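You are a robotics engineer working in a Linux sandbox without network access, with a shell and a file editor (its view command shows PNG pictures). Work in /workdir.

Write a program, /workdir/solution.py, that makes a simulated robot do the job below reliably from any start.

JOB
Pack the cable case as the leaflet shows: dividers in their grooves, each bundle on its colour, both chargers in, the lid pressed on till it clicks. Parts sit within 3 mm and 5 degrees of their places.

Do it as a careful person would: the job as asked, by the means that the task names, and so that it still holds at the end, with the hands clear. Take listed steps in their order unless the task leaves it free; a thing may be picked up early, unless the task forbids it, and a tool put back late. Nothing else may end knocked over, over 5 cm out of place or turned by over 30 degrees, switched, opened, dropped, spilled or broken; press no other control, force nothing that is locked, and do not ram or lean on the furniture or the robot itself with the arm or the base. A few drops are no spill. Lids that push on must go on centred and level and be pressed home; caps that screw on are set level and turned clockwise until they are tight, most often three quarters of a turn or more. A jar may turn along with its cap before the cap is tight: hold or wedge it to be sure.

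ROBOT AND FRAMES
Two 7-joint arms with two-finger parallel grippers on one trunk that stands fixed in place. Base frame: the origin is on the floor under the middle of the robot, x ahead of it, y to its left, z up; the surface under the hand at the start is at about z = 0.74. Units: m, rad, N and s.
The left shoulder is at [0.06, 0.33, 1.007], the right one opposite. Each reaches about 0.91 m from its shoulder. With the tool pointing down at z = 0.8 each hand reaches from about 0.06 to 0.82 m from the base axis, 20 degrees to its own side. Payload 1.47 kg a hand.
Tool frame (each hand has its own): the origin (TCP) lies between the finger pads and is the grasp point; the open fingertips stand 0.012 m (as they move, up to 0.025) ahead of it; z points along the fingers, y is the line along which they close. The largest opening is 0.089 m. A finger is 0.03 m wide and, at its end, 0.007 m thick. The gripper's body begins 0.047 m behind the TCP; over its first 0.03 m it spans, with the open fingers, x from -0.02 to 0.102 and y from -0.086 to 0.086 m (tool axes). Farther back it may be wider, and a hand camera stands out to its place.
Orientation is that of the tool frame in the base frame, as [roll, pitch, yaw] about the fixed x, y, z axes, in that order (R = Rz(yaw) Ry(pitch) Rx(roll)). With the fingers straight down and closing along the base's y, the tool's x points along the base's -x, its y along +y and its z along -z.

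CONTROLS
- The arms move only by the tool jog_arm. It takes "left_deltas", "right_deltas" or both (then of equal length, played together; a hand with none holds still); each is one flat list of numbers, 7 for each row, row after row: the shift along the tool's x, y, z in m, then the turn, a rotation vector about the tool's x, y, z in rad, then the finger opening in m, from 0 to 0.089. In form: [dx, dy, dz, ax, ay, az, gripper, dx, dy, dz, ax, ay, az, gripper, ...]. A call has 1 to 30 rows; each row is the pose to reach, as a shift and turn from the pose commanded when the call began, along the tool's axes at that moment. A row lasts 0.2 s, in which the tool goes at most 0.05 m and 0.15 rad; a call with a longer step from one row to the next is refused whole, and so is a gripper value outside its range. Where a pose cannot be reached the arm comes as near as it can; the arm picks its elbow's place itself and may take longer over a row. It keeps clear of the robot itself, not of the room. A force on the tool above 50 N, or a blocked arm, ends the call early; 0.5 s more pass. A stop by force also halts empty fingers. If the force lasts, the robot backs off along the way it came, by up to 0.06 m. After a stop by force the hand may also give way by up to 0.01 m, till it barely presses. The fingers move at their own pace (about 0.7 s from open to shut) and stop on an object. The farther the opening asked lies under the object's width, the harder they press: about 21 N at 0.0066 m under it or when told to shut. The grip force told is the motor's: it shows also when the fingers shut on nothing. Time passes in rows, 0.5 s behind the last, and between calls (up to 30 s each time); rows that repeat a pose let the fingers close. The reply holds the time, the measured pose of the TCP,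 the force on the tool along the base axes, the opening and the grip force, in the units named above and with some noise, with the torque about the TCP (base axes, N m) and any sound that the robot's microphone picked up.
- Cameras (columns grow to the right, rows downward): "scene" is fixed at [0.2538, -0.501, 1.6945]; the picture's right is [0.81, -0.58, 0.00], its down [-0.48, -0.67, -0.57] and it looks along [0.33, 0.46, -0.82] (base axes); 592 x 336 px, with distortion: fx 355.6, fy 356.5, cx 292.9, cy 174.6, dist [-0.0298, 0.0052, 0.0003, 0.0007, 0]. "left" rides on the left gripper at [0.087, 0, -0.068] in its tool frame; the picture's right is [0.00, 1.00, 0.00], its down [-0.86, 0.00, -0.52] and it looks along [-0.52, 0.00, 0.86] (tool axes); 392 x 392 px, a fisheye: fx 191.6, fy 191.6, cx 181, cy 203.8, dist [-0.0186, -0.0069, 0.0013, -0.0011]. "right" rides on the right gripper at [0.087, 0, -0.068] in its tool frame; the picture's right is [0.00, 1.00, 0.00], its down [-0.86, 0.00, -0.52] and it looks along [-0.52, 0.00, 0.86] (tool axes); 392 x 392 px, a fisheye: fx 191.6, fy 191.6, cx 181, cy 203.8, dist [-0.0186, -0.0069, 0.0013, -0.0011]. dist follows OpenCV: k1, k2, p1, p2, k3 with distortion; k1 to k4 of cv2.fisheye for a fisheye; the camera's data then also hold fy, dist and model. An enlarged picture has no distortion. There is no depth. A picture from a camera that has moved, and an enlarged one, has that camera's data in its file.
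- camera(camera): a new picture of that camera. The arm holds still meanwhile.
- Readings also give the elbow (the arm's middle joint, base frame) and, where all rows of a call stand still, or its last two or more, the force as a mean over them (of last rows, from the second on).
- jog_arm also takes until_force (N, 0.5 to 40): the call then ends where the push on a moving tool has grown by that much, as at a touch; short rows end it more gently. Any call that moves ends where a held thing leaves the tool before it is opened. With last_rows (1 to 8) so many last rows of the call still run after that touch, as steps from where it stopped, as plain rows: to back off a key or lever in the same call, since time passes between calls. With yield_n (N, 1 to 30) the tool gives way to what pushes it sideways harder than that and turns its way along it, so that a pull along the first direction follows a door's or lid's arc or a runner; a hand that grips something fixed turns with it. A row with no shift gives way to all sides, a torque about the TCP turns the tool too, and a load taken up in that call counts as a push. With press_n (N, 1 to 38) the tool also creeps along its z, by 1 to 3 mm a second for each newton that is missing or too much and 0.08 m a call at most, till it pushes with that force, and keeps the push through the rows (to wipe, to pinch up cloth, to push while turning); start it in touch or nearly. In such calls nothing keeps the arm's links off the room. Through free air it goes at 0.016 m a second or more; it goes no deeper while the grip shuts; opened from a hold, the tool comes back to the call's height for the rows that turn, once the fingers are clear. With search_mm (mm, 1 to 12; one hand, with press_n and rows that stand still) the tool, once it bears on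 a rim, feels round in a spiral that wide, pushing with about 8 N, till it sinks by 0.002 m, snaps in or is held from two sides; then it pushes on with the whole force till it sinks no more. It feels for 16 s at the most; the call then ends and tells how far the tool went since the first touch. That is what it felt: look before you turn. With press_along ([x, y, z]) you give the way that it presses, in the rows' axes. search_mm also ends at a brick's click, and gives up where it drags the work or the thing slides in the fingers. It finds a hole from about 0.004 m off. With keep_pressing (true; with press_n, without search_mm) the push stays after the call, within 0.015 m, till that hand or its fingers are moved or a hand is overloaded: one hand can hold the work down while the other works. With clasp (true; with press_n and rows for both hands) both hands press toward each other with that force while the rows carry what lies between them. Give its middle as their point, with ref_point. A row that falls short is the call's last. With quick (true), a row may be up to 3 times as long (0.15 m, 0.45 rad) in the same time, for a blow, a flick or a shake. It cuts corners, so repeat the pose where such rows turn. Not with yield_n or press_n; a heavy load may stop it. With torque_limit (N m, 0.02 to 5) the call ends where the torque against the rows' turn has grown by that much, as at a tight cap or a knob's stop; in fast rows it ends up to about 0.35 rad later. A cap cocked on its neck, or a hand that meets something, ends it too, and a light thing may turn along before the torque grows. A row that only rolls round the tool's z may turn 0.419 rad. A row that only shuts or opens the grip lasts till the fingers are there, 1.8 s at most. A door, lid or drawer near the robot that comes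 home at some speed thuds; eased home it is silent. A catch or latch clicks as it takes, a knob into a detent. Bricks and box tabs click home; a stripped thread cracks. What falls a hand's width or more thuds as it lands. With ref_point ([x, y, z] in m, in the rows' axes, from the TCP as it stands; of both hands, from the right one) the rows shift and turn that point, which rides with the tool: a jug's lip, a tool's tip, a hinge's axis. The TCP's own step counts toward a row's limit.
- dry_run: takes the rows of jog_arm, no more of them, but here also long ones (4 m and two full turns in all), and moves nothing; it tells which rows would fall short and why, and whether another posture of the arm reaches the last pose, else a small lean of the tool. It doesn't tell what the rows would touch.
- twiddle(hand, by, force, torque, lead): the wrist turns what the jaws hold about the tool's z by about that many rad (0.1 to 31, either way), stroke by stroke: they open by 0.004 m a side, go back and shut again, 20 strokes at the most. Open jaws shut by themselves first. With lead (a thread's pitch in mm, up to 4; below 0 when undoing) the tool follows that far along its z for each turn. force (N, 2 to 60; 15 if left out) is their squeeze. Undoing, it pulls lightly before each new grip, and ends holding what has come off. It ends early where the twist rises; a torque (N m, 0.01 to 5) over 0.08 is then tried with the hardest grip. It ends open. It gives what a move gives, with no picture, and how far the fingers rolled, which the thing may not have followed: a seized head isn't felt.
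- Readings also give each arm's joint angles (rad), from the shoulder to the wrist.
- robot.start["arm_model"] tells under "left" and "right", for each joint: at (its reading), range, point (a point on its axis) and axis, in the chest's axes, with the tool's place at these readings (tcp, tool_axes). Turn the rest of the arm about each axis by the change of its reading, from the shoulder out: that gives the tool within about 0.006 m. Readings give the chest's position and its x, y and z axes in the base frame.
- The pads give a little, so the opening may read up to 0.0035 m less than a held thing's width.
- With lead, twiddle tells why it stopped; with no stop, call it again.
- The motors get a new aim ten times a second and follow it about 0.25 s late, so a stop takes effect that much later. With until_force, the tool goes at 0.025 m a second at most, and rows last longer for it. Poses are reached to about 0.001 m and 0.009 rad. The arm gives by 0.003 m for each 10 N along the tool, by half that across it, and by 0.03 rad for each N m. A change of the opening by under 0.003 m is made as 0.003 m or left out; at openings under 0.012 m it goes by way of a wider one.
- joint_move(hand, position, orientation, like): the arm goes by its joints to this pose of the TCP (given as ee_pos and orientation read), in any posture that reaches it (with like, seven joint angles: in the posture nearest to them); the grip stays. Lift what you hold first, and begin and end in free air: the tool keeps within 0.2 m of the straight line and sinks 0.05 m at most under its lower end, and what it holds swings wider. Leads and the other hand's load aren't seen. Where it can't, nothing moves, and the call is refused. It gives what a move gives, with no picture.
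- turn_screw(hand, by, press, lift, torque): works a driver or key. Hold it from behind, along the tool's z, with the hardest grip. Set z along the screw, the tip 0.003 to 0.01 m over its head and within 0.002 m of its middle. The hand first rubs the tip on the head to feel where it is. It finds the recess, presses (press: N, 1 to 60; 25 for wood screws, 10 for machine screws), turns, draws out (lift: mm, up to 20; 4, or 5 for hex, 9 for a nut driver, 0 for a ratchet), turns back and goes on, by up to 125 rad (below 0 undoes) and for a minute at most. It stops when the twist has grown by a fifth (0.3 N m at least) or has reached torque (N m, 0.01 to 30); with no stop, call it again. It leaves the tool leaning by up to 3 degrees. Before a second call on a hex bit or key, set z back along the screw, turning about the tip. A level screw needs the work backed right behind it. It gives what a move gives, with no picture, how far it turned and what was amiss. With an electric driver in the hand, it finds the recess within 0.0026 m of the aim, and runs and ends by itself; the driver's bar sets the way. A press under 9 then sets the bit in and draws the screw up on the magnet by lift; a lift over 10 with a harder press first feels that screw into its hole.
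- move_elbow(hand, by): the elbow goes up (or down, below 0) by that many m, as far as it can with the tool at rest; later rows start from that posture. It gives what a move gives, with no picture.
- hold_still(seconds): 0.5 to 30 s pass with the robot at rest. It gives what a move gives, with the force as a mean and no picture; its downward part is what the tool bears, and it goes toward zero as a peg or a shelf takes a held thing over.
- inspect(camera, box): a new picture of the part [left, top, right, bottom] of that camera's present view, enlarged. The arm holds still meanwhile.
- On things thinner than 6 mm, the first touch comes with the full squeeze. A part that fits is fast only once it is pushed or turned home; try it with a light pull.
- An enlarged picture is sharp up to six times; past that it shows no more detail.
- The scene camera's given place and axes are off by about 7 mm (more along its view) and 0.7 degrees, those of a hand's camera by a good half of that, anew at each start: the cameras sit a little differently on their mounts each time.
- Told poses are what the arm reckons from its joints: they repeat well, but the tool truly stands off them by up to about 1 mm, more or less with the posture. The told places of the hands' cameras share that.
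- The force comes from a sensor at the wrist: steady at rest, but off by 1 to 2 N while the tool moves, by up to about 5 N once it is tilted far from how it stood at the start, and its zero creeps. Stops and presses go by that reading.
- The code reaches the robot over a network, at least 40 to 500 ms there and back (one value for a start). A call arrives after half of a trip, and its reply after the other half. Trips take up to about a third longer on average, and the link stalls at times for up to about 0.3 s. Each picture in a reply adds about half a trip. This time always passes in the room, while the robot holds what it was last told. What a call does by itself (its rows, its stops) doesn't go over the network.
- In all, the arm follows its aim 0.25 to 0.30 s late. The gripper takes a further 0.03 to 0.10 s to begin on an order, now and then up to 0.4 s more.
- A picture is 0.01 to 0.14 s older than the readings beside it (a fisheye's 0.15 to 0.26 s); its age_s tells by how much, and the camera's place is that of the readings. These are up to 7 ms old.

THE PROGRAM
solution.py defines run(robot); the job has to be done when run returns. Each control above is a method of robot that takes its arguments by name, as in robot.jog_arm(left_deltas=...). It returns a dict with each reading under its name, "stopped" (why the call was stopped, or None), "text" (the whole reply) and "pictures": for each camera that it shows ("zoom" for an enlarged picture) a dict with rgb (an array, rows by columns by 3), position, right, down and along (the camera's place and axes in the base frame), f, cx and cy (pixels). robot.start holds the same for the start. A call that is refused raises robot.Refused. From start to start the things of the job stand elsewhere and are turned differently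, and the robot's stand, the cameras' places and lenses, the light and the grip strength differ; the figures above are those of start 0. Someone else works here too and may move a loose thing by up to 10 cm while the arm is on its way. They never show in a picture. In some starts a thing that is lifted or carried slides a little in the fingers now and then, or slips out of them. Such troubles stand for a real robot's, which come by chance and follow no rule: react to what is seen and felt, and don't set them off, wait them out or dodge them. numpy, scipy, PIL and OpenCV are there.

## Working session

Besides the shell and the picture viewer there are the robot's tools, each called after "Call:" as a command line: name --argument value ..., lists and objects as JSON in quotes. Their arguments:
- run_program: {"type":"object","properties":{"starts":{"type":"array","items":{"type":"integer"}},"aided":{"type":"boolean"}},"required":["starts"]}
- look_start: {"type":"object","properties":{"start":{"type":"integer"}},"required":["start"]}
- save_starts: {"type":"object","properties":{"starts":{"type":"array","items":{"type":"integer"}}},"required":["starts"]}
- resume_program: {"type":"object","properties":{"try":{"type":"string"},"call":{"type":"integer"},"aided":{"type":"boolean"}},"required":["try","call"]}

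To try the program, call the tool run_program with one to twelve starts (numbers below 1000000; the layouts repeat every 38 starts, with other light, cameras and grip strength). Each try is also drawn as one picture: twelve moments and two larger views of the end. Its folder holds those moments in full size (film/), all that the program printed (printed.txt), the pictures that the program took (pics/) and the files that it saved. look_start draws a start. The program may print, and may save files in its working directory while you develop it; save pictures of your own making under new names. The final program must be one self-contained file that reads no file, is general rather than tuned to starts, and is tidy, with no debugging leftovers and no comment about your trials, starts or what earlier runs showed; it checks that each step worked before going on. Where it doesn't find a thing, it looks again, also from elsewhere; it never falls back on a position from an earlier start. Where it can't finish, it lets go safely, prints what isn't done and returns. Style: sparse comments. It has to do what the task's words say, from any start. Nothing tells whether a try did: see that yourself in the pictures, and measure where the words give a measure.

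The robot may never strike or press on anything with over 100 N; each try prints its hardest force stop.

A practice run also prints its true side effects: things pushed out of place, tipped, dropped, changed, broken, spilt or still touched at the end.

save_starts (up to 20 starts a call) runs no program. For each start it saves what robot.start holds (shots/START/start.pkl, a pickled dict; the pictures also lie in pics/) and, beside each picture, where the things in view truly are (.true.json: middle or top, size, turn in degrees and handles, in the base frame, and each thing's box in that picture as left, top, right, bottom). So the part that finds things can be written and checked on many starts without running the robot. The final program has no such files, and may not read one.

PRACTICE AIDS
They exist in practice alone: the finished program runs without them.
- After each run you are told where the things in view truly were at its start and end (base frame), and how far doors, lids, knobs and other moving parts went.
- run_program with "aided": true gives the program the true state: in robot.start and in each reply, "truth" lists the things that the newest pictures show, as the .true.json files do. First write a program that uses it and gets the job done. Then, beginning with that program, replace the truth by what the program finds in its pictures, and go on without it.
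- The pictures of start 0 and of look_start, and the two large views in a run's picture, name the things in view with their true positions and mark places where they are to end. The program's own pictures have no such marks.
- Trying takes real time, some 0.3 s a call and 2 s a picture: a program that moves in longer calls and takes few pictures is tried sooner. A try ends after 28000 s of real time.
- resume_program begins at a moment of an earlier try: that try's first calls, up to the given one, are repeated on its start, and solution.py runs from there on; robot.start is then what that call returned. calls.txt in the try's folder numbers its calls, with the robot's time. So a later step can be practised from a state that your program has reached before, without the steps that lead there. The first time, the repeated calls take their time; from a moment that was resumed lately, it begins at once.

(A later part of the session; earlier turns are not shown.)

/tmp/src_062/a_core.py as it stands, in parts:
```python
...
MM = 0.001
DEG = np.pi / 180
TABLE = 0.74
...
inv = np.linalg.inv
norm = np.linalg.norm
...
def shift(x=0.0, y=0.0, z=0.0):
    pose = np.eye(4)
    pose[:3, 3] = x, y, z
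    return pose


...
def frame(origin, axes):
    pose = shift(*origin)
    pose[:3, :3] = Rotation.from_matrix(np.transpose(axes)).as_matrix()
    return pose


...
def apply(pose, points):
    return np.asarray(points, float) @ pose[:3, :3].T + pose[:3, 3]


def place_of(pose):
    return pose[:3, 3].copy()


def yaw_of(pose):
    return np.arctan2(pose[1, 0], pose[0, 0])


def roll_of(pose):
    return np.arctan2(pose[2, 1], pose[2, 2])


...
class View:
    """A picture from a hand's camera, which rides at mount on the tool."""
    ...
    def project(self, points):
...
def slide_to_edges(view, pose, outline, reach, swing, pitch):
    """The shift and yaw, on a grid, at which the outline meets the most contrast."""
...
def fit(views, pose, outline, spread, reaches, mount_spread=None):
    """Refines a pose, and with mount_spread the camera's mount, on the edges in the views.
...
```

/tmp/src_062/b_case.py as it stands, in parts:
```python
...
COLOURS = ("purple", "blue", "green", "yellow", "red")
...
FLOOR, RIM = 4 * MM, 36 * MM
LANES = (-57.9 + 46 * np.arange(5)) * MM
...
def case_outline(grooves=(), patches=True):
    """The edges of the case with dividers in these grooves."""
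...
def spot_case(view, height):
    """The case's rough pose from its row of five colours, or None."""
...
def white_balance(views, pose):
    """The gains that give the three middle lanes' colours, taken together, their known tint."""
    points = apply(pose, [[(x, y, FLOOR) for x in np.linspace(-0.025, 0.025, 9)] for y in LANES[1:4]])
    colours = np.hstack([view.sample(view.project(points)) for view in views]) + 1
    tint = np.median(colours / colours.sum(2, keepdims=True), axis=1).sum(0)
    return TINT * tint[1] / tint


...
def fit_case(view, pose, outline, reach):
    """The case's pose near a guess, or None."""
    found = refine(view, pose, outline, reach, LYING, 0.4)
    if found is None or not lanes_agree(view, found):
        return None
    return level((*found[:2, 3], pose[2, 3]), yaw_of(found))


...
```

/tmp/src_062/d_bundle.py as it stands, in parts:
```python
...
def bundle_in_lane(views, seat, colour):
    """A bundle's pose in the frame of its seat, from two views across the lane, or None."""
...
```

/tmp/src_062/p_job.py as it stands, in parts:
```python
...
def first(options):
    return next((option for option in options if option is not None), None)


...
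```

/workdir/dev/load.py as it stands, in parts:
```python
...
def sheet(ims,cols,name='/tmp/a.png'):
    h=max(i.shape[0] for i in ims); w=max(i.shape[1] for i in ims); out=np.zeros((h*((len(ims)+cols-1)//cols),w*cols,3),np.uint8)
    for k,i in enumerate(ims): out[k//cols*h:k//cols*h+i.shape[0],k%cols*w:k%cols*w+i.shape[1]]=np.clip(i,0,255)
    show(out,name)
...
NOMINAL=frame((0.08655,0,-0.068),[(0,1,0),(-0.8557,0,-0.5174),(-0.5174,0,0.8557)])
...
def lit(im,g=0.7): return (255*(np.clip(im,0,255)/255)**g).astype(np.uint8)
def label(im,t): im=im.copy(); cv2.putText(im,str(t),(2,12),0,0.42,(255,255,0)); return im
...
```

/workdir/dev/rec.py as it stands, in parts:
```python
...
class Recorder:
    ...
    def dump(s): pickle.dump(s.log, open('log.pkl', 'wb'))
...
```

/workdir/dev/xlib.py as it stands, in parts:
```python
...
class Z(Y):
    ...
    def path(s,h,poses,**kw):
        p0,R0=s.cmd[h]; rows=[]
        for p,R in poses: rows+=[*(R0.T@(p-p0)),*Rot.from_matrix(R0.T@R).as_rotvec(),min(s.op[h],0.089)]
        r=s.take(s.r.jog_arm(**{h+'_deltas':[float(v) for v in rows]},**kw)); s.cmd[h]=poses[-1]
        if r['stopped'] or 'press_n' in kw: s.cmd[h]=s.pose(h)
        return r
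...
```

View /tmp/a.png

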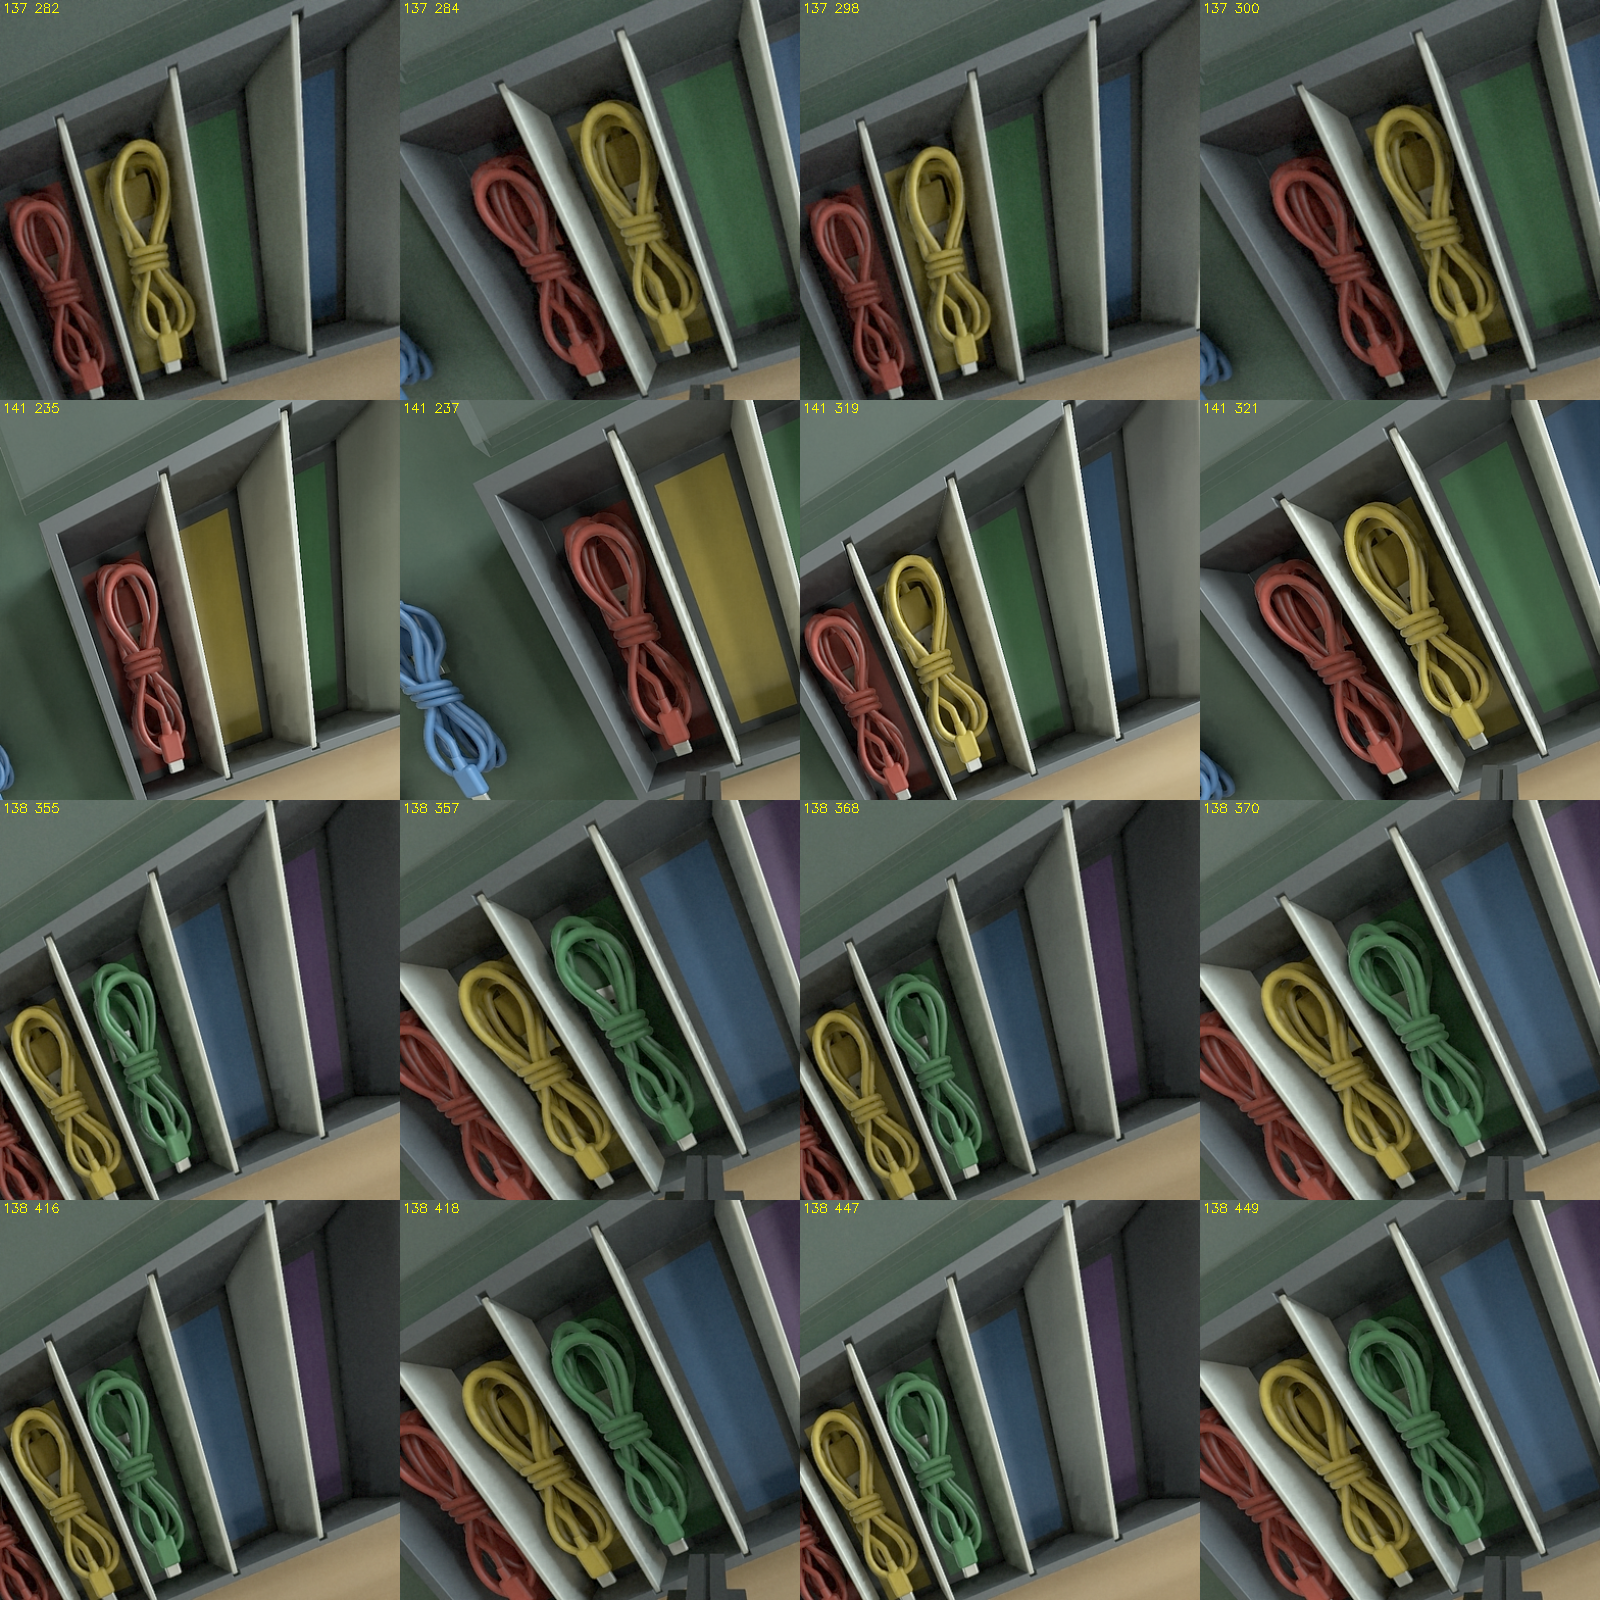

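View /workdir/runs/063_start141/film.png

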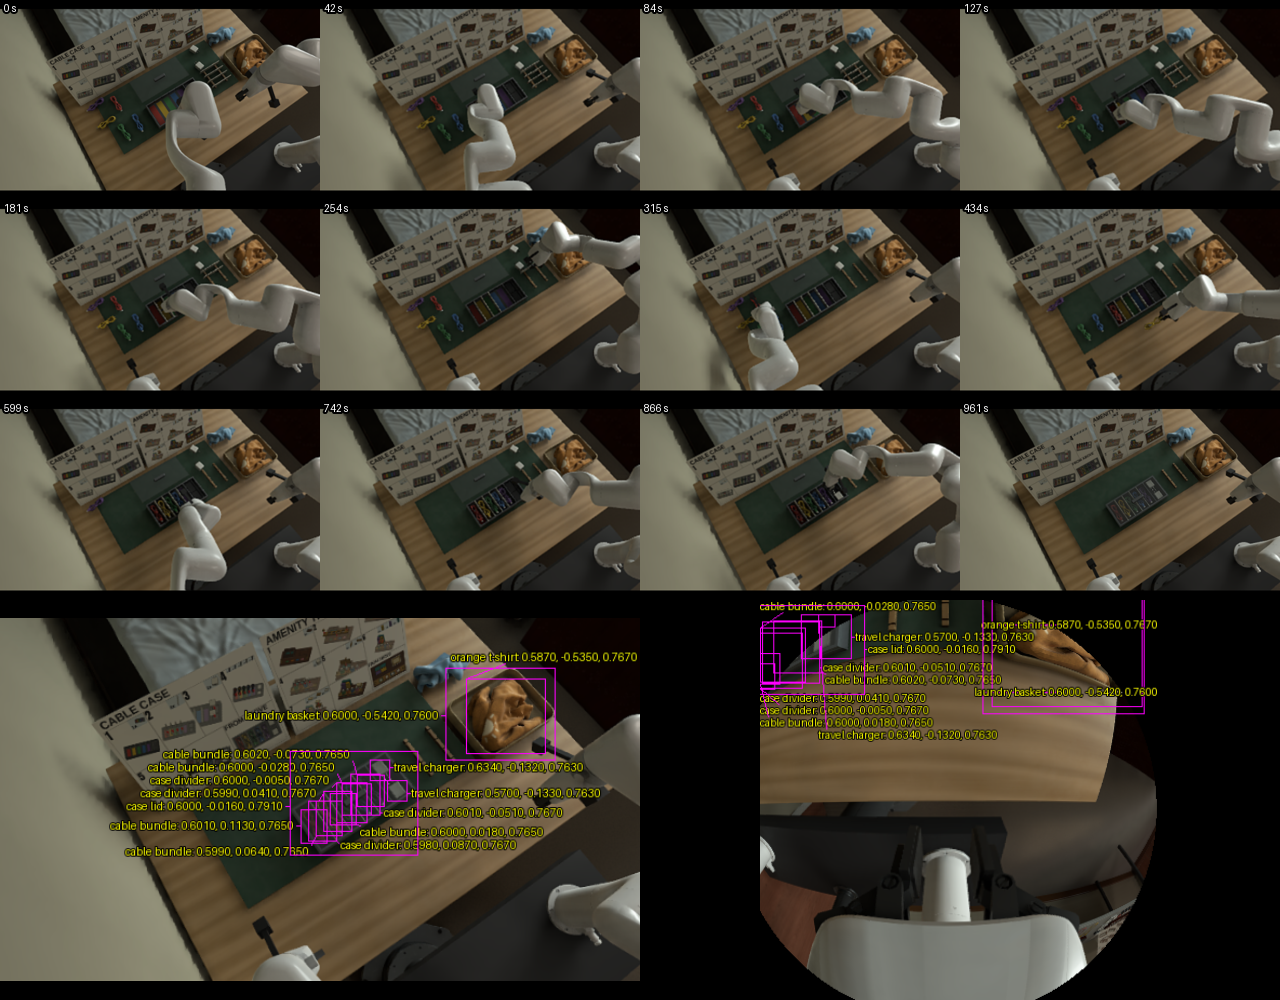

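```bash
cd /workdir; head -c 600 runs/063_start141/calls.txt; cat > dev/replay.py <<'EOF'
exec(open('/workdir/dev/load.py').read())
class Replay:
    def __init__(s,d):
        s.d=glob.glob(f'/workdir/runs/{d}*')[0]; s.names=sorted(os.path.basename(f)[:-4] for f in glob.glob(s.d+'/pics/*.png'))
        s.cal={}
        cache=s.d+'/cal.pkl'
        if os.path.exists(cache): s.cal=pickle.load(open(cache,'rb')); return
        for h in('left','right'):
            ns=[n for n in s.names if n.endswith(h)][1:7]
            vs=[s.raw(n,NOMINAL,1.0) for n in ns]
            pose=first(spot_case(v,TABLE+0.008) for v in vs[2:3]); pose=slide_to_edges(vs[2],pose,case_outline(),14*MM,0.07,2*MM)
            pose,m,share=fit(vs,pose,case_outline(),(10*MM,10*MM,0.6*MM,0.001,0.001,0.03),np.geomspace(13,0.9,14)*MM,(5*MM,)*3+(0.008,)*3)
            s.cal[h]=(NOMINAL@m,white_balance(vs,pose),pose)
        pickle.dump(s.cal,open(cache,'wb'))
    def name(s,n): return next(x for x in s.names if int(x[:3])==n)
    def raw(s,n,mount,gains):
        j=json.load(open(f'{s.d}/pics/{n}.json')); j['rgb']=np.array(Image.open(f'{s.d}/pics/{n}.png').convert('RGB'))
        cam=frame(j['position'],[j[a] for a in('right','down','along')]); return View(j,cam@inv(NOMINAL),0.0,mount,gains)
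    def side(s,n):
        return [x[4:] for x in s.names if int(x[:3])<=n and x[4:] in('left','right')][-1]
    def view(s,n):
        m,g,_=s.cal[s.side(n)]; return s.raw(s.name(n),m,g)
    def case(s,n):
        g=s.cal[s.side(n)][2]
        return fit_case(s.view(n),g,case_outline(range(4),patches=False),16*MM)
    def triples(s):
        N=[(int(x[:3]),x[4:]) for x in s.names]
        return [(a[0],b[0],c[0]) for a,b,c in zip(N,N[1:],N[2:]) if a[1]!='zoom' and b[1]==c[1]=='zoom' and b[0]==a[0]+1 and c[0]-b[0] in(2,3)]
    def lane(s,t,colour=None):
        case=s.case(t[0]); vs=[s.view(n) for n in t[1:]]
        if case is None: return None,None,None,vs
        if colour is None:
            v=vs[0]; mid=np.array(v.rgb.shape[1::-1])/2
            colour=int(np.argmin([norm(v.project(apply(case,(0,y,0.02)))-mid) for y in LANES]))
        return colour,case,bundle_in_lane(vs,case@shift(0,LANES[colour],FLOOR),colour),vs
def told(e):
    if e is None: return 'None'
    m=apply(e,(0,0,0.015))/MM; return 'x %.1f y %.1f yaw %.1f roll %.1f'%(m[0],m[1],yaw_of(e)/DEG,roll_of(e)/DEG)
EOF
cat > /tmp/r1.py <<'EOF'
exec(open('/workdir/dev/replay.py').read())
for s in (137,138,141,139,143):
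    R=Replay(f'063_start{s}')
    for t in R.triples():
        c,case,e,vs=R.lane(t)
        if case is None: print(s,t,'no case'); continue
        print(s,t,COLOURS[c],'case',place_of(case)[:2]/MM,'%.2f'%(yaw_of(case)/DEG),told(e),'| red',told(R.lane(t,4)[2]) if c==3 else '',flush=True)
EOF
time python3 /tmp/r1.py
```

```text
1 3.7 s joint_move
2 7.3 s joint_move
3 11.2 s joint_move
4 13.9 s jog_arm
5 14.2 s camera
6 17.3 s joint_move
7 18.5 s jog_arm
8 18.6 s camera
9 21.9 s joint_move
10 23.1 s jog_arm
11 23.3 s camera
12 26.8 s joint_move
13 27.9 s jog_arm
14 28.1 s camera
15 31.2 s joint_move
16 32.4 s jog_arm
17 32.6 s camera
18 34.9 s joint_move
19 36.2 s jog_arm
20 38.8 s jog_arm
21 42.4 s jog_arm
22 42.6 s camera
23 44.3 s jog_arm
24 46.1 s jog_arm
25 48.4 s joint_move
26 49.5 s jog_arm
27 52.7 s joint_move
28 55.5 s jog_arm
29 55.7 s camera
30 58.8 s joint_move
31 60.0 s jog_arm
32 60.2 s camera
33 63.5 s 137 (238, 239, 241) yellow case [546.95  91.3 ] 0.01 None | red x -0.7 y 0.1 yaw -1.3 roll -0.7
137 (281, 282, 284) green case [546.73  91.22] -0.30 None | red 
137 (297, 298, 300) green case [546.88  91.03] -0.27 None | red 
137 (367, 368, 371) blue case [546.92  91.42] -0.30 None | red 
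137 (383, 384, 386) blue case [546.97  91.11] -0.29 None | red 
137 (427, 428, 430) purple case [546.96  91.17] -0.25 None | red 
137 (469, 470, 472) purple case [546.92  90.34] -0.16 x -0.3 y 1.4 yaw -1.3 roll -2.9 | red 
138 (267, 268, 270) yellow case [597.22  41.42] -0.13 None | red x 0.6 y 0.3 yaw -0.9 roll -0.7
138 (311, 312, 314) green case [596.95  42.58] -0.23 None | red 
138 (354, 355, 357) blue case [596.95  43.46] -0.38 None | red 
138 (367, 368, 370) blue case [596.7   43.38] -0.35 None | red 
138 (383, 384, 386) blue case [596.99  43.35] -0.34 None | red 
138 (399, 400, 402) blue case [596.91  43.59] -0.36 None | red 
138 (415, 416, 418) blue case [596.63  43.59] -0.35 None | red 
138 (430, 431, 433) blue case [596.91  43.06] -0.35 None | red 
138 (446, 447, 449) blue case [597.01  43.37] -0.38 None | red 
138 (488, 489, 491) purple case [596.91  43.67] -0.40 None | red 
138 (531, 532, 534) purple case [595.94  43.39] -0.34 x 0.3 y 1.0 yaw -1.1 roll -1.4 | red 
141 (234, 235, 237) yellow case [599.68  -8.98] -0.48 None | red x -0.0 y 0.2 yaw -1.4 roll -2.1
141 (318, 319, 321) green case [596.65 -14.79] 0.50 None | red 
141 (334, 335, 337) green case [596.7  -14.12] 0.59 None | red 
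141 (376, 377, 379) blue case [596.59 -14.52] 0.46 None | red 
141 (420, 421, 423) blue case [596.5  -17.03] 0.76 x -0.0 y 0.5 yaw 0.2 roll 0.7 | red 
141 (499, 500, 503) purple case [596.62 -17.86] 0.97 x 0.1 y 1.2 yaw -1.5 roll -0.7 | red 
139 (273, 274, 277) yellow case [546.75  -9.16] -0.15 None | red x 1.3 y 0.4 yaw -0.9 roll 0.0
139 (354, 355, 357) green case [547.04  -8.73] -0.23 None | red 
139 (397, 398, 401) blue case [547.14  -7.91] -0.31 None | red 
139 (441, 442, 444) blue case [544.85 -10.75] -0.10 x 0.1 y 0.2 yaw 0.3 roll 0.7 | red 
139 (487, 488, 490) purple case [544.56 -11.08] -0.06 x 0.4 y 1.1 yaw -1.8 roll -0.7 | red 
143 (235, 236, 238) yellow case [547.18 -11.4 ] -0.09 None | red x 0.0 y 0.4 yaw -0.9 roll -0.7
143 (276, 277, 280) green case [546.93  -9.45] -0.33 None | red 
143 (292, 293, 296) green case [546.91  -9.53] -0.33 None | red 
143 (308, 309, 311) green case [547.02  -9.64] -0.34 None | red 
143 (324, 325, 327) green case [547.12  -9.64] -0.35 None | red 
143 (340, 341, 343) green case [547.38  -9.58] -0.36 None | red 
143 (420, 421, 424) blue case [547.62  -8.58] -0.44 None | red 
143 (469, 470, 472) blue case [549.46  -7.26] -0.27 x 0.2 y 0.2 yaw 0.2 roll 0.7 | red 
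143 (514, 515, 517) purple case [549.5   -8.22] -0.08 x -0.6 y 0.4 yaw -1.9 roll -0.7 | red 
real	0m19.778s
user	0m19.100s
sys	0m0.402s
```

```bash
cd /workdir; cat > /tmp/r1.py <<'EOF'
exec(open('/workdir/dev/replay.py').read())
for s in (137,138,141,139,143):
    R=Replay(f'063_start{s}')
    for t in R.triples():
        c,case,e,vs=R.lane(t)
        if case is None: print(s,t,'no case'); continue
        E=[(k,bundle_in_lane(vs,case@shift(0,LANES[k],FLOOR),k)) for k in range(5)]
        print(s,t,R.side(t[0])[0],'case',place_of(case)[:2]/MM,'%.2f'%(yaw_of(case)/DEG),' | '.join(COLOURS[k]+' '+told(e) for k,e in E if e is not None),flush=True)
EOF
time python3 /tmp/r1.py
```

```text
137 (238, 239, 241) l case [546.95  91.3 ] 0.01 red x -0.7 y 0.1 yaw -1.3 roll -0.7
137 (281, 282, 284) l case [546.73  91.22] -0.30 yellow x 0.4 y -3.6 yaw -1.9 roll 2.1 | red x -0.9 y 1.8 yaw -0.4 roll 0.0
137 (297, 298, 300) l case [546.88  91.03] -0.27 yellow x -0.1 y -1.6 yaw -1.1 roll 0.0 | red x -0.7 y 2.2 yaw -0.5 roll 1.4
137 (367, 368, 371) l case [546.92  91.42] -0.30 green x 0.0 y 2.2 yaw 1.5 roll 0.7 | yellow x 0.4 y -1.7 yaw 0.2 roll -2.1
137 (383, 384, 386) l case [546.97  91.11] -0.29 green x -0.2 y 1.8 yaw 1.7 roll 0.0 | yellow x 0.4 y -1.5 yaw 0.3 roll -2.1
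137 (427, 428, 430) l case [546.96  91.17] -0.25 blue x -0.3 y 0.0 yaw 0.5 roll -1.4 | green x 2.4 y 1.7 yaw 2.8 roll 4.3
137 (469, 470, 472) l case [546.92  90.34] -0.16 purple x -0.3 y 1.4 yaw -1.3 roll -2.9 | blue x 1.1 y -0.9 yaw 2.1 roll -10.6
138 (267, 268, 270) l case [597.22  41.42] -0.13 red x 0.6 y 0.3 yaw -0.9 roll -0.7
138 (311, 312, 314) l case [596.95  42.58] -0.23 yellow x -0.7 y -0.7 yaw 1.1 roll -1.4 | red x 0.7 y 1.1 yaw -0.4 roll 0.0
138 (354, 355, 357) l case [596.95  43.46] -0.38 green x 0.6 y -0.8 yaw 0.1 roll 12.0 | yellow x -0.2 y 0.1 yaw 2.1 roll 0.7
138 (367, 368, 370) l case [596.7   43.38] -0.35 green x 1.2 y 3.4 yaw -0.2 roll 0.0 | yellow x 0.1 y 0.2 yaw 2.2 roll 0.7
138 (383, 384, 386) l case [596.99  43.35] -0.34 green x 0.8 y 2.9 yaw -0.1 roll -0.7 | yellow x -0.1 y 0.2 yaw 2.1 roll 1.4
138 (399, 400, 402) l case [596.91  43.59] -0.36 green x 0.8 y 2.2 yaw -0.2 roll -1.4 | yellow x 0.0 y -0.2 yaw 2.4 roll 0.7
138 (415, 416, 418) l case [596.63  43.59] -0.35 green x 1.3 y 2.3 yaw -0.1 roll -0.7 | yellow x 0.2 y 0.1 yaw 2.2 roll 1.4
138 (430, 431, 433) l case [596.91  43.06] -0.35 green x 1.0 y 2.6 yaw -0.5 roll 0.0 | yellow x 0.3 y 0.2 yaw 2.4 roll 0.7
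138 (446, 447, 449) l case [597.01  43.37] -0.38 green x 0.6 y 2.0 yaw -0.3 roll -0.7 | yellow x -0.3 y -0.2 yaw 2.2 roll 0.7
138 (488, 489, 491) l case [596.91  43.67] -0.40 blue x 0.3 y -0.2 yaw 0.7 roll -2.1 | green x 3.9 y 2.6 yaw 0.7 roll 2.9
138 (531, 532, 534) r case [595.94  43.39] -0.34 purple x 0.3 y 1.0 yaw -1.1 roll -1.4 | blue x -0.5 y 0.4 yaw 0.4 roll -2.1
141 (234, 235, 237) l case [599.68  -8.98] -0.48 red x -0.0 y 0.2 yaw -1.4 roll -2.1
141 (318, 319, 321) l case [596.65 -14.79] 0.50 yellow x 2.3 y 2.3 yaw 0.3 roll -0.7 | red x 3.2 y 3.9 yaw -1.4 roll 0.0
141 (334, 335, 337) l case [596.7  -14.12] 0.59 yellow x 0.4 y -0.1 yaw 0.3 roll -1.4 | red x 3.4 y 3.3 yaw -1.4 roll 0.0
141 (376, 377, 379) l case [596.59 -14.52] 0.46 green x 0.3 y 0.2 yaw 1.3 roll 1.4 | yellow x 1.8 y 0.6 yaw 2.4 roll 0.7
141 (420, 421, 423) r case [596.5  -17.03] 0.76 blue x -0.0 y 0.5 yaw 0.2 roll 0.7 | green x 0.1 y 0.6 yaw 1.3 roll 4.3
141 (499, 500, 503) r case [596.62 -17.86] 0.97 purple x 0.1 y 1.2 yaw -1.5 roll -0.7 | blue x -0.7 y 0.4 yaw 0.5 roll -2.9
139 (273, 274, 277) l case [546.75  -9.16] -0.15 red x 1.3 y 0.4 yaw -0.9 roll 0.0
139 (354, 355, 357) l case [547.04  -8.73] -0.23 yellow x 0.6 y -0.5 yaw 2.0 roll -4.3 | red x 1.7 y 0.9 yaw 0.3 roll 0.7
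139 (397, 398, 401) l case [547.14  -7.91] -0.31 green x -0.6 y -0.4 yaw 2.1 roll 0.7 | yellow x 1.5 y 0.4 yaw 3.3 roll 2.1
139 (441, 442, 444) r case [544.85 -10.75] -0.10 blue x 0.1 y 0.2 yaw 0.3 roll 0.7 | green x -0.6 y 0.6 yaw 1.6 roll 4.3
139 (487, 488, 490) r case [544.56 -11.08] -0.06 purple x 0.4 y 1.1 yaw -1.8 roll -0.7 | blue x 0.3 y -0.1 yaw 0.6 roll -6.4
143 (235, 236, 238) l case [547.18 -11.4 ] -0.09 red x 0.0 y 0.4 yaw -0.9 roll -0.7
143 (276, 277, 280) l case [546.93  -9.45] -0.33 yellow x 0.4 y -2.9 yaw -1.4 roll 2.1 | red x 0.8 y 0.9 yaw 0.2 roll 0.7
143 (292, 293, 296) l case [546.91  -9.53] -0.33 yellow x 0.1 y -1.9 yaw -1.0 roll -1.4 | red x 1.1 y 0.9 yaw 0.3 roll 0.7
143 (308, 309, 311) l case [547.02  -9.64] -0.34 yellow x -0.1 y -2.9 yaw -1.2 roll 0.0 | red x 1.0 y 0.8 yaw 0.2 roll 0.0
143 (324, 325, 327) l case [547.12  -9.64] -0.35 yellow x -0.4 y -2.0 yaw -1.3 roll 0.0 | red x 1.1 y 0.8 yaw 0.4 roll 0.7
143 (340, 341, 343) l case [547.38  -9.58] -0.36 yellow x -0.9 y -1.1 yaw -1.4 roll -0.7 | red x 1.0 y 0.9 yaw 0.2 roll 0.7
143 (420, 421, 424) l case [547.62  -8.58] -0.44 green x -0.2 y -0.3 yaw 1.8 roll 0.7
143 (469, 470, 472) r case [549.46  -7.26] -0.27 blue x 0.2 y 0.2 yaw 0.2 roll 0.7 | green x -0.3 y 0.3 yaw 1.9 roll 3.6
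143 (514, 515, 517) r case [549.5   -8.22] -0.08 purple x -0.6 y 0.4 yaw -1.9 roll -0.7 | blue x -0.1 y -0.5 yaw 0.5 roll -5.0
real	0m16.561s
user	0m16.390s
sys	0m0.186s
```

```bash
cd /workdir; cat > /tmp/v2.py <<'EOF'
exec(open('/workdir/dev/load.py').read())
def im(s,n):
    f=glob.glob(f'runs/063_start{s}/pics/{n:03d}_*.png')[0]; a=np.array(Image.open(f).convert('RGB')); return label(cv2.resize(lit(a),(330,330),interpolation=cv2.INTER_AREA),f'{s} {n}')
L=[(140,n) for n in (617,620,623,638,643,647,659,664,667,670,673,684,685,703,704)]+[(138,n) for n in (678,681,688,713,715)]+[(141,n) for n in (297,300,316,318)]
sheet([im(*a) for a in L],6)
EOF
python3 /tmp/v2.py; cat dev/run.py; cat dev/x15.py; cat build.sh; sed -n '285,303p' runs/063_start141/calls.txt | tr '\n' ';'
```

```text
class Watch(Recorder):
    """Logs the true state: slides in the hand, stops, results."""
    ref = seen = None
    def fault(s, stack, at): return None
    def __getattr__(s, name):
        inner = Recorder.__getattr__(s, name); inner_cam = Recorder.__getattr__(s, 'camera')
        def call(**kw):
            g = s.job.grasp if 'job' in s.__dict__ else None
            stack = [f.name for f in traceback.extract_stack()]
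            if g and name == 'jog_arm' and ('glide' in stack or 'move' in stack) and g.arm.side + '_deltas' in kw:
                key = g.arm.side + '_deltas'; rows = np.reshape(kw[key], (-1, 7))
                k = s.rng.integers(0, max(len(rows) - 1, 1)); at = place_of(inv(s.job.case) @ g.arm.aim @ step(rows[k, :6]) @ inv(g.hold))
                if s.fault(stack, at) == 'drop':
                    rows = rows[:k + 3].copy(); rows[k:, 6] = min(g.arm.opening + 0.012, 0.08)
                    inner(**{key: rows.ravel().tolist()}); inner(**{key: [0] * 6 + [rows[-1, 6]]})
                    g.arm.take_in(inner(**{key: [0, 0, -0.03, 0, 0, 0, rows[-1, 6]] * 2}))
                    r = {**inner(**{key: [0.0] * 7}), 'stopped': 'the held thing left the tool'}
                    t = min([t for t in inner_cam(camera='scene')['truth'] if s.kind in t['name']] or [dict(centre=(0, 0, 0), yaw=0, tilt=0)], key=lambda t: norm(t['centre'] - apply(s.job.case, at)))
                    print('  ## drop', s.n, s.kind, 'at', (at * 1000).round(0), '->', (apply(inv(s.job.case), t['centre']) * 1000).round(0), t['yaw'], t['tilt']); s.trace.write(f'{s.n} INJECTED DROP\n')
                    return r
            r = inner(**kw)
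            if name in ('jog_arm', 'joint_move'):
                h = kw.get('hand') or ('left' if 'left_deltas' in kw else 'right')
                T = shift(*r[h + '_ee_pos']); T[:3, :3] = Rotation.from_euler('xyz', r[h + '_orientation']).as_matrix()
                heard = [l for l in r['text'].split('\n') if 'heard' in l]
                s.trace.write(f"{s.n} t{r['clock']} {[f.name for f in traceback.extract_stack()[:-1] if f.name not in ('follow','call','persist','pack','run','<module>')][-3:]} {h} {(apply(inv(s.job.case), place_of(T)) * 1000).round(1) if s.job.case is not None else ''} F{r[h + '_force']} el{r[h + '_elbow'][1]:.2f},{r[h + '_joint angles'][2]:.1f} op{r[h + '_opening']} g{r[h + '_grip_force']} {(r['stopped'] or '').replace('the force on the tool changed by as much as was asked','TOUCH').split(';')[0]} {heard or ''}\n")
                if r['stopped'] and 'as much as was asked' not in r['stopped']: print('  #', s.n, r['stopped'][:90])
                extra = [l for l in r['text'].split('\n') if l.split(':')[0] not in r and 'heard' not in l and 'stopped' not in l]
                if extra: s.trace.write(f'      X {extra}\n')
                if heard and 'snap' not in heard[0]: print('  #', s.n, heard)
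                if g and r.get('truth'):
                    c = apply(T @ inv(g.hold), (0, 0, 0.013)); t = min([t for t in r['truth'] if 'yaw' in t] or [dict(centre=(0,0,0),name='',yaw=0,tilt=0)], key=lambda t: norm(c - t['centre']) + (t['name'] in ('cable case', 'green work board')))
                    p = apply(inv(T), t['centre']) * 1000
                    s.trace.write(f"      {t['name']} in tool {p.round(1)} yaw {t['yaw']} tilt {t['tilt']}\n")
                    if s.ref is None or s.ref[0] is not g: s.ref = [g, p, 0]
                    s.ref[2] += 1
                    if norm(p - s.ref[1]) > 4.6:
                        if s.ref[2] > 1 and 'turn_over' not in stack and 'release' not in stack and not r['stopped']: print('  # slid', s.n, t['name'], (p - s.ref[1]).round(0), 'tilt', t['tilt'], 'op', r[h + '_opening'])
                        s.ref[1] = p
            return r
        return call
def verdict(truth):
    """Errors of the parts from their places, in the true case's frame."""
    c = [t for t in truth if t['name'] == 'cable case']
    if not c: c = [t for t in truth if t['name'] == 'case lid']
    if not c: return 'no case'
    c = c[0]; yaw = (c['yaw'] + 180) % 180 - 90; C = level((*c['centre'][:2], 0.748), np.radians(yaw)); out = []
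    for t in truth:
        if 'yaw' not in t: continue
        p = apply(inv(C), t['centre']) * 1000; a = t['yaw'] - yaw
        if abs(p[0]) > 75 or abs(p[1]) > 160: continue
        if t['name'] == 'case divider': d = p - (0, GROOVES[np.abs(GROOVES * 1000 - p[1]).argmin()] * 1000, 19.5); a = (a + 90) % 180 - 90
        elif t['name'] == 'cable bundle': d = p - (0, LANES[np.abs(LANES * 1000 - p[1]).argmin()] * 1000, 17)
        elif t['name'] == 'travel charger': d = p - (31 * np.sign(p[0]), BAY * 1000, 15.3); a = (a - 90 * np.sign(p[0]) + 180) % 360 - 180
        elif t['name'] == 'case lid': d = p - (0, 0, 43); a = a % 180 - 90
        else: continue
        out.append(f"{t['name'].split()[1][:3]}({d[0]:.0f},{d[1]:.0f},{d[2]:.0f},{a:.0f},t{t['tilt']})" + ('!!' if norm(d) > 2.9 or abs(a) > 4 or t['tilt'] > 4 else '') if norm(d) > 2.2 or abs(a) > 3 or t['tilt'] > 3 else '')
    return f"{len(out)}: " + ' '.join(filter(None, out)).replace('-0,', '0,')
def note(*a): W.trace.write('   note ' + ' '.join(map(str, a)) + '\n')
def run(robot):
    global W
    W = R = Watch(robot); R.trace = open('trace.txt', 'w'); job = Packer(R); R.attach(job); R.rng = np.random.default_rng()
    probe = job.probe
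    rec = job.recover
    def recover(*a):
        print('  # at', R.n); e = sys.exc_info()[1]
        if e and not isinstance(e, Setback): traceback.print_exc(limit=-2, file=sys.stdout)
        return rec(*a)
    job.recover = recover
    def counted(arm, stroke, offsets, force=3.0):
        n = R.n; r = probe(arm, stroke, offsets, force); R.trace.write(f'   probe {(R.n - n) // 2}\n'); R.probes.append((R.n - n) // 2); return r
    job.probe = counted; R.probes = []
    try: MAIN(job, R)
    except Setback as e: print('GAVE UP', e)
    finally:
        R.dump(); R.trace.close(); print('probes', ''.join(map(str, R.probes)))
        if R.last.get('truth'): print(verdict(R.r.camera(camera='scene')['truth']))
def MAIN(job, R): job.pack()
_fit = fit; SH = {}
def fit(*a, **k):
    r = _fit(*a, **k); st = [f.name for f in traceback.extract_stack()[:-1] if f.name not in ('refine', 'fit_case', '<genexpr>', 'first', 'persist')]
    key = st[-1] if st[-1] != 'sight' else 'sight/' + st[-3]
    SH.setdefault(key, []).append(round(float(r[2]), 2)); W.trace.write(f'   share {key} {r[2]:.2f}\n'); return r
def MAIN(job, R):
    job.pack()
    for a in job.arms: print(a.side, 'h %.4f' % a.height, 'mount', (change_of(inv(a.told_mount) @ a.mount) * 1000).round(1), end=' ')
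    print(); print(' '.join(f'{k}:{min(v)}/{np.median(v):.2f}' for k, v in SH.items()))
#!/bin/bash
cd /workdir; cat src/*.py "$@" > solution.py; python3 -c "import ast;ast.parse(open('solution.py').read())"; wc -l solution.py
285 486.6 s jog_arm;286 488.2 s jog_arm;287 490.7 s jog_arm;288 492.4 s jog_arm;289 493.8 s jog_arm;290 495.4 s joint_move;291 496.8 s jog_arm;292 496.9 s camera;293 497.3 s inspect;294 499.0 s jog_arm;295 499.2 s inspect;296 500.8 s jog_arm;297 502.2 s joint_move;298 503.4 s jog_arm;299 503.6 s camera;300 505.2 s joint_move;301 506.3 s jog_arm;302 506.6 s inspect;303 507.8 s jog_arm;
```

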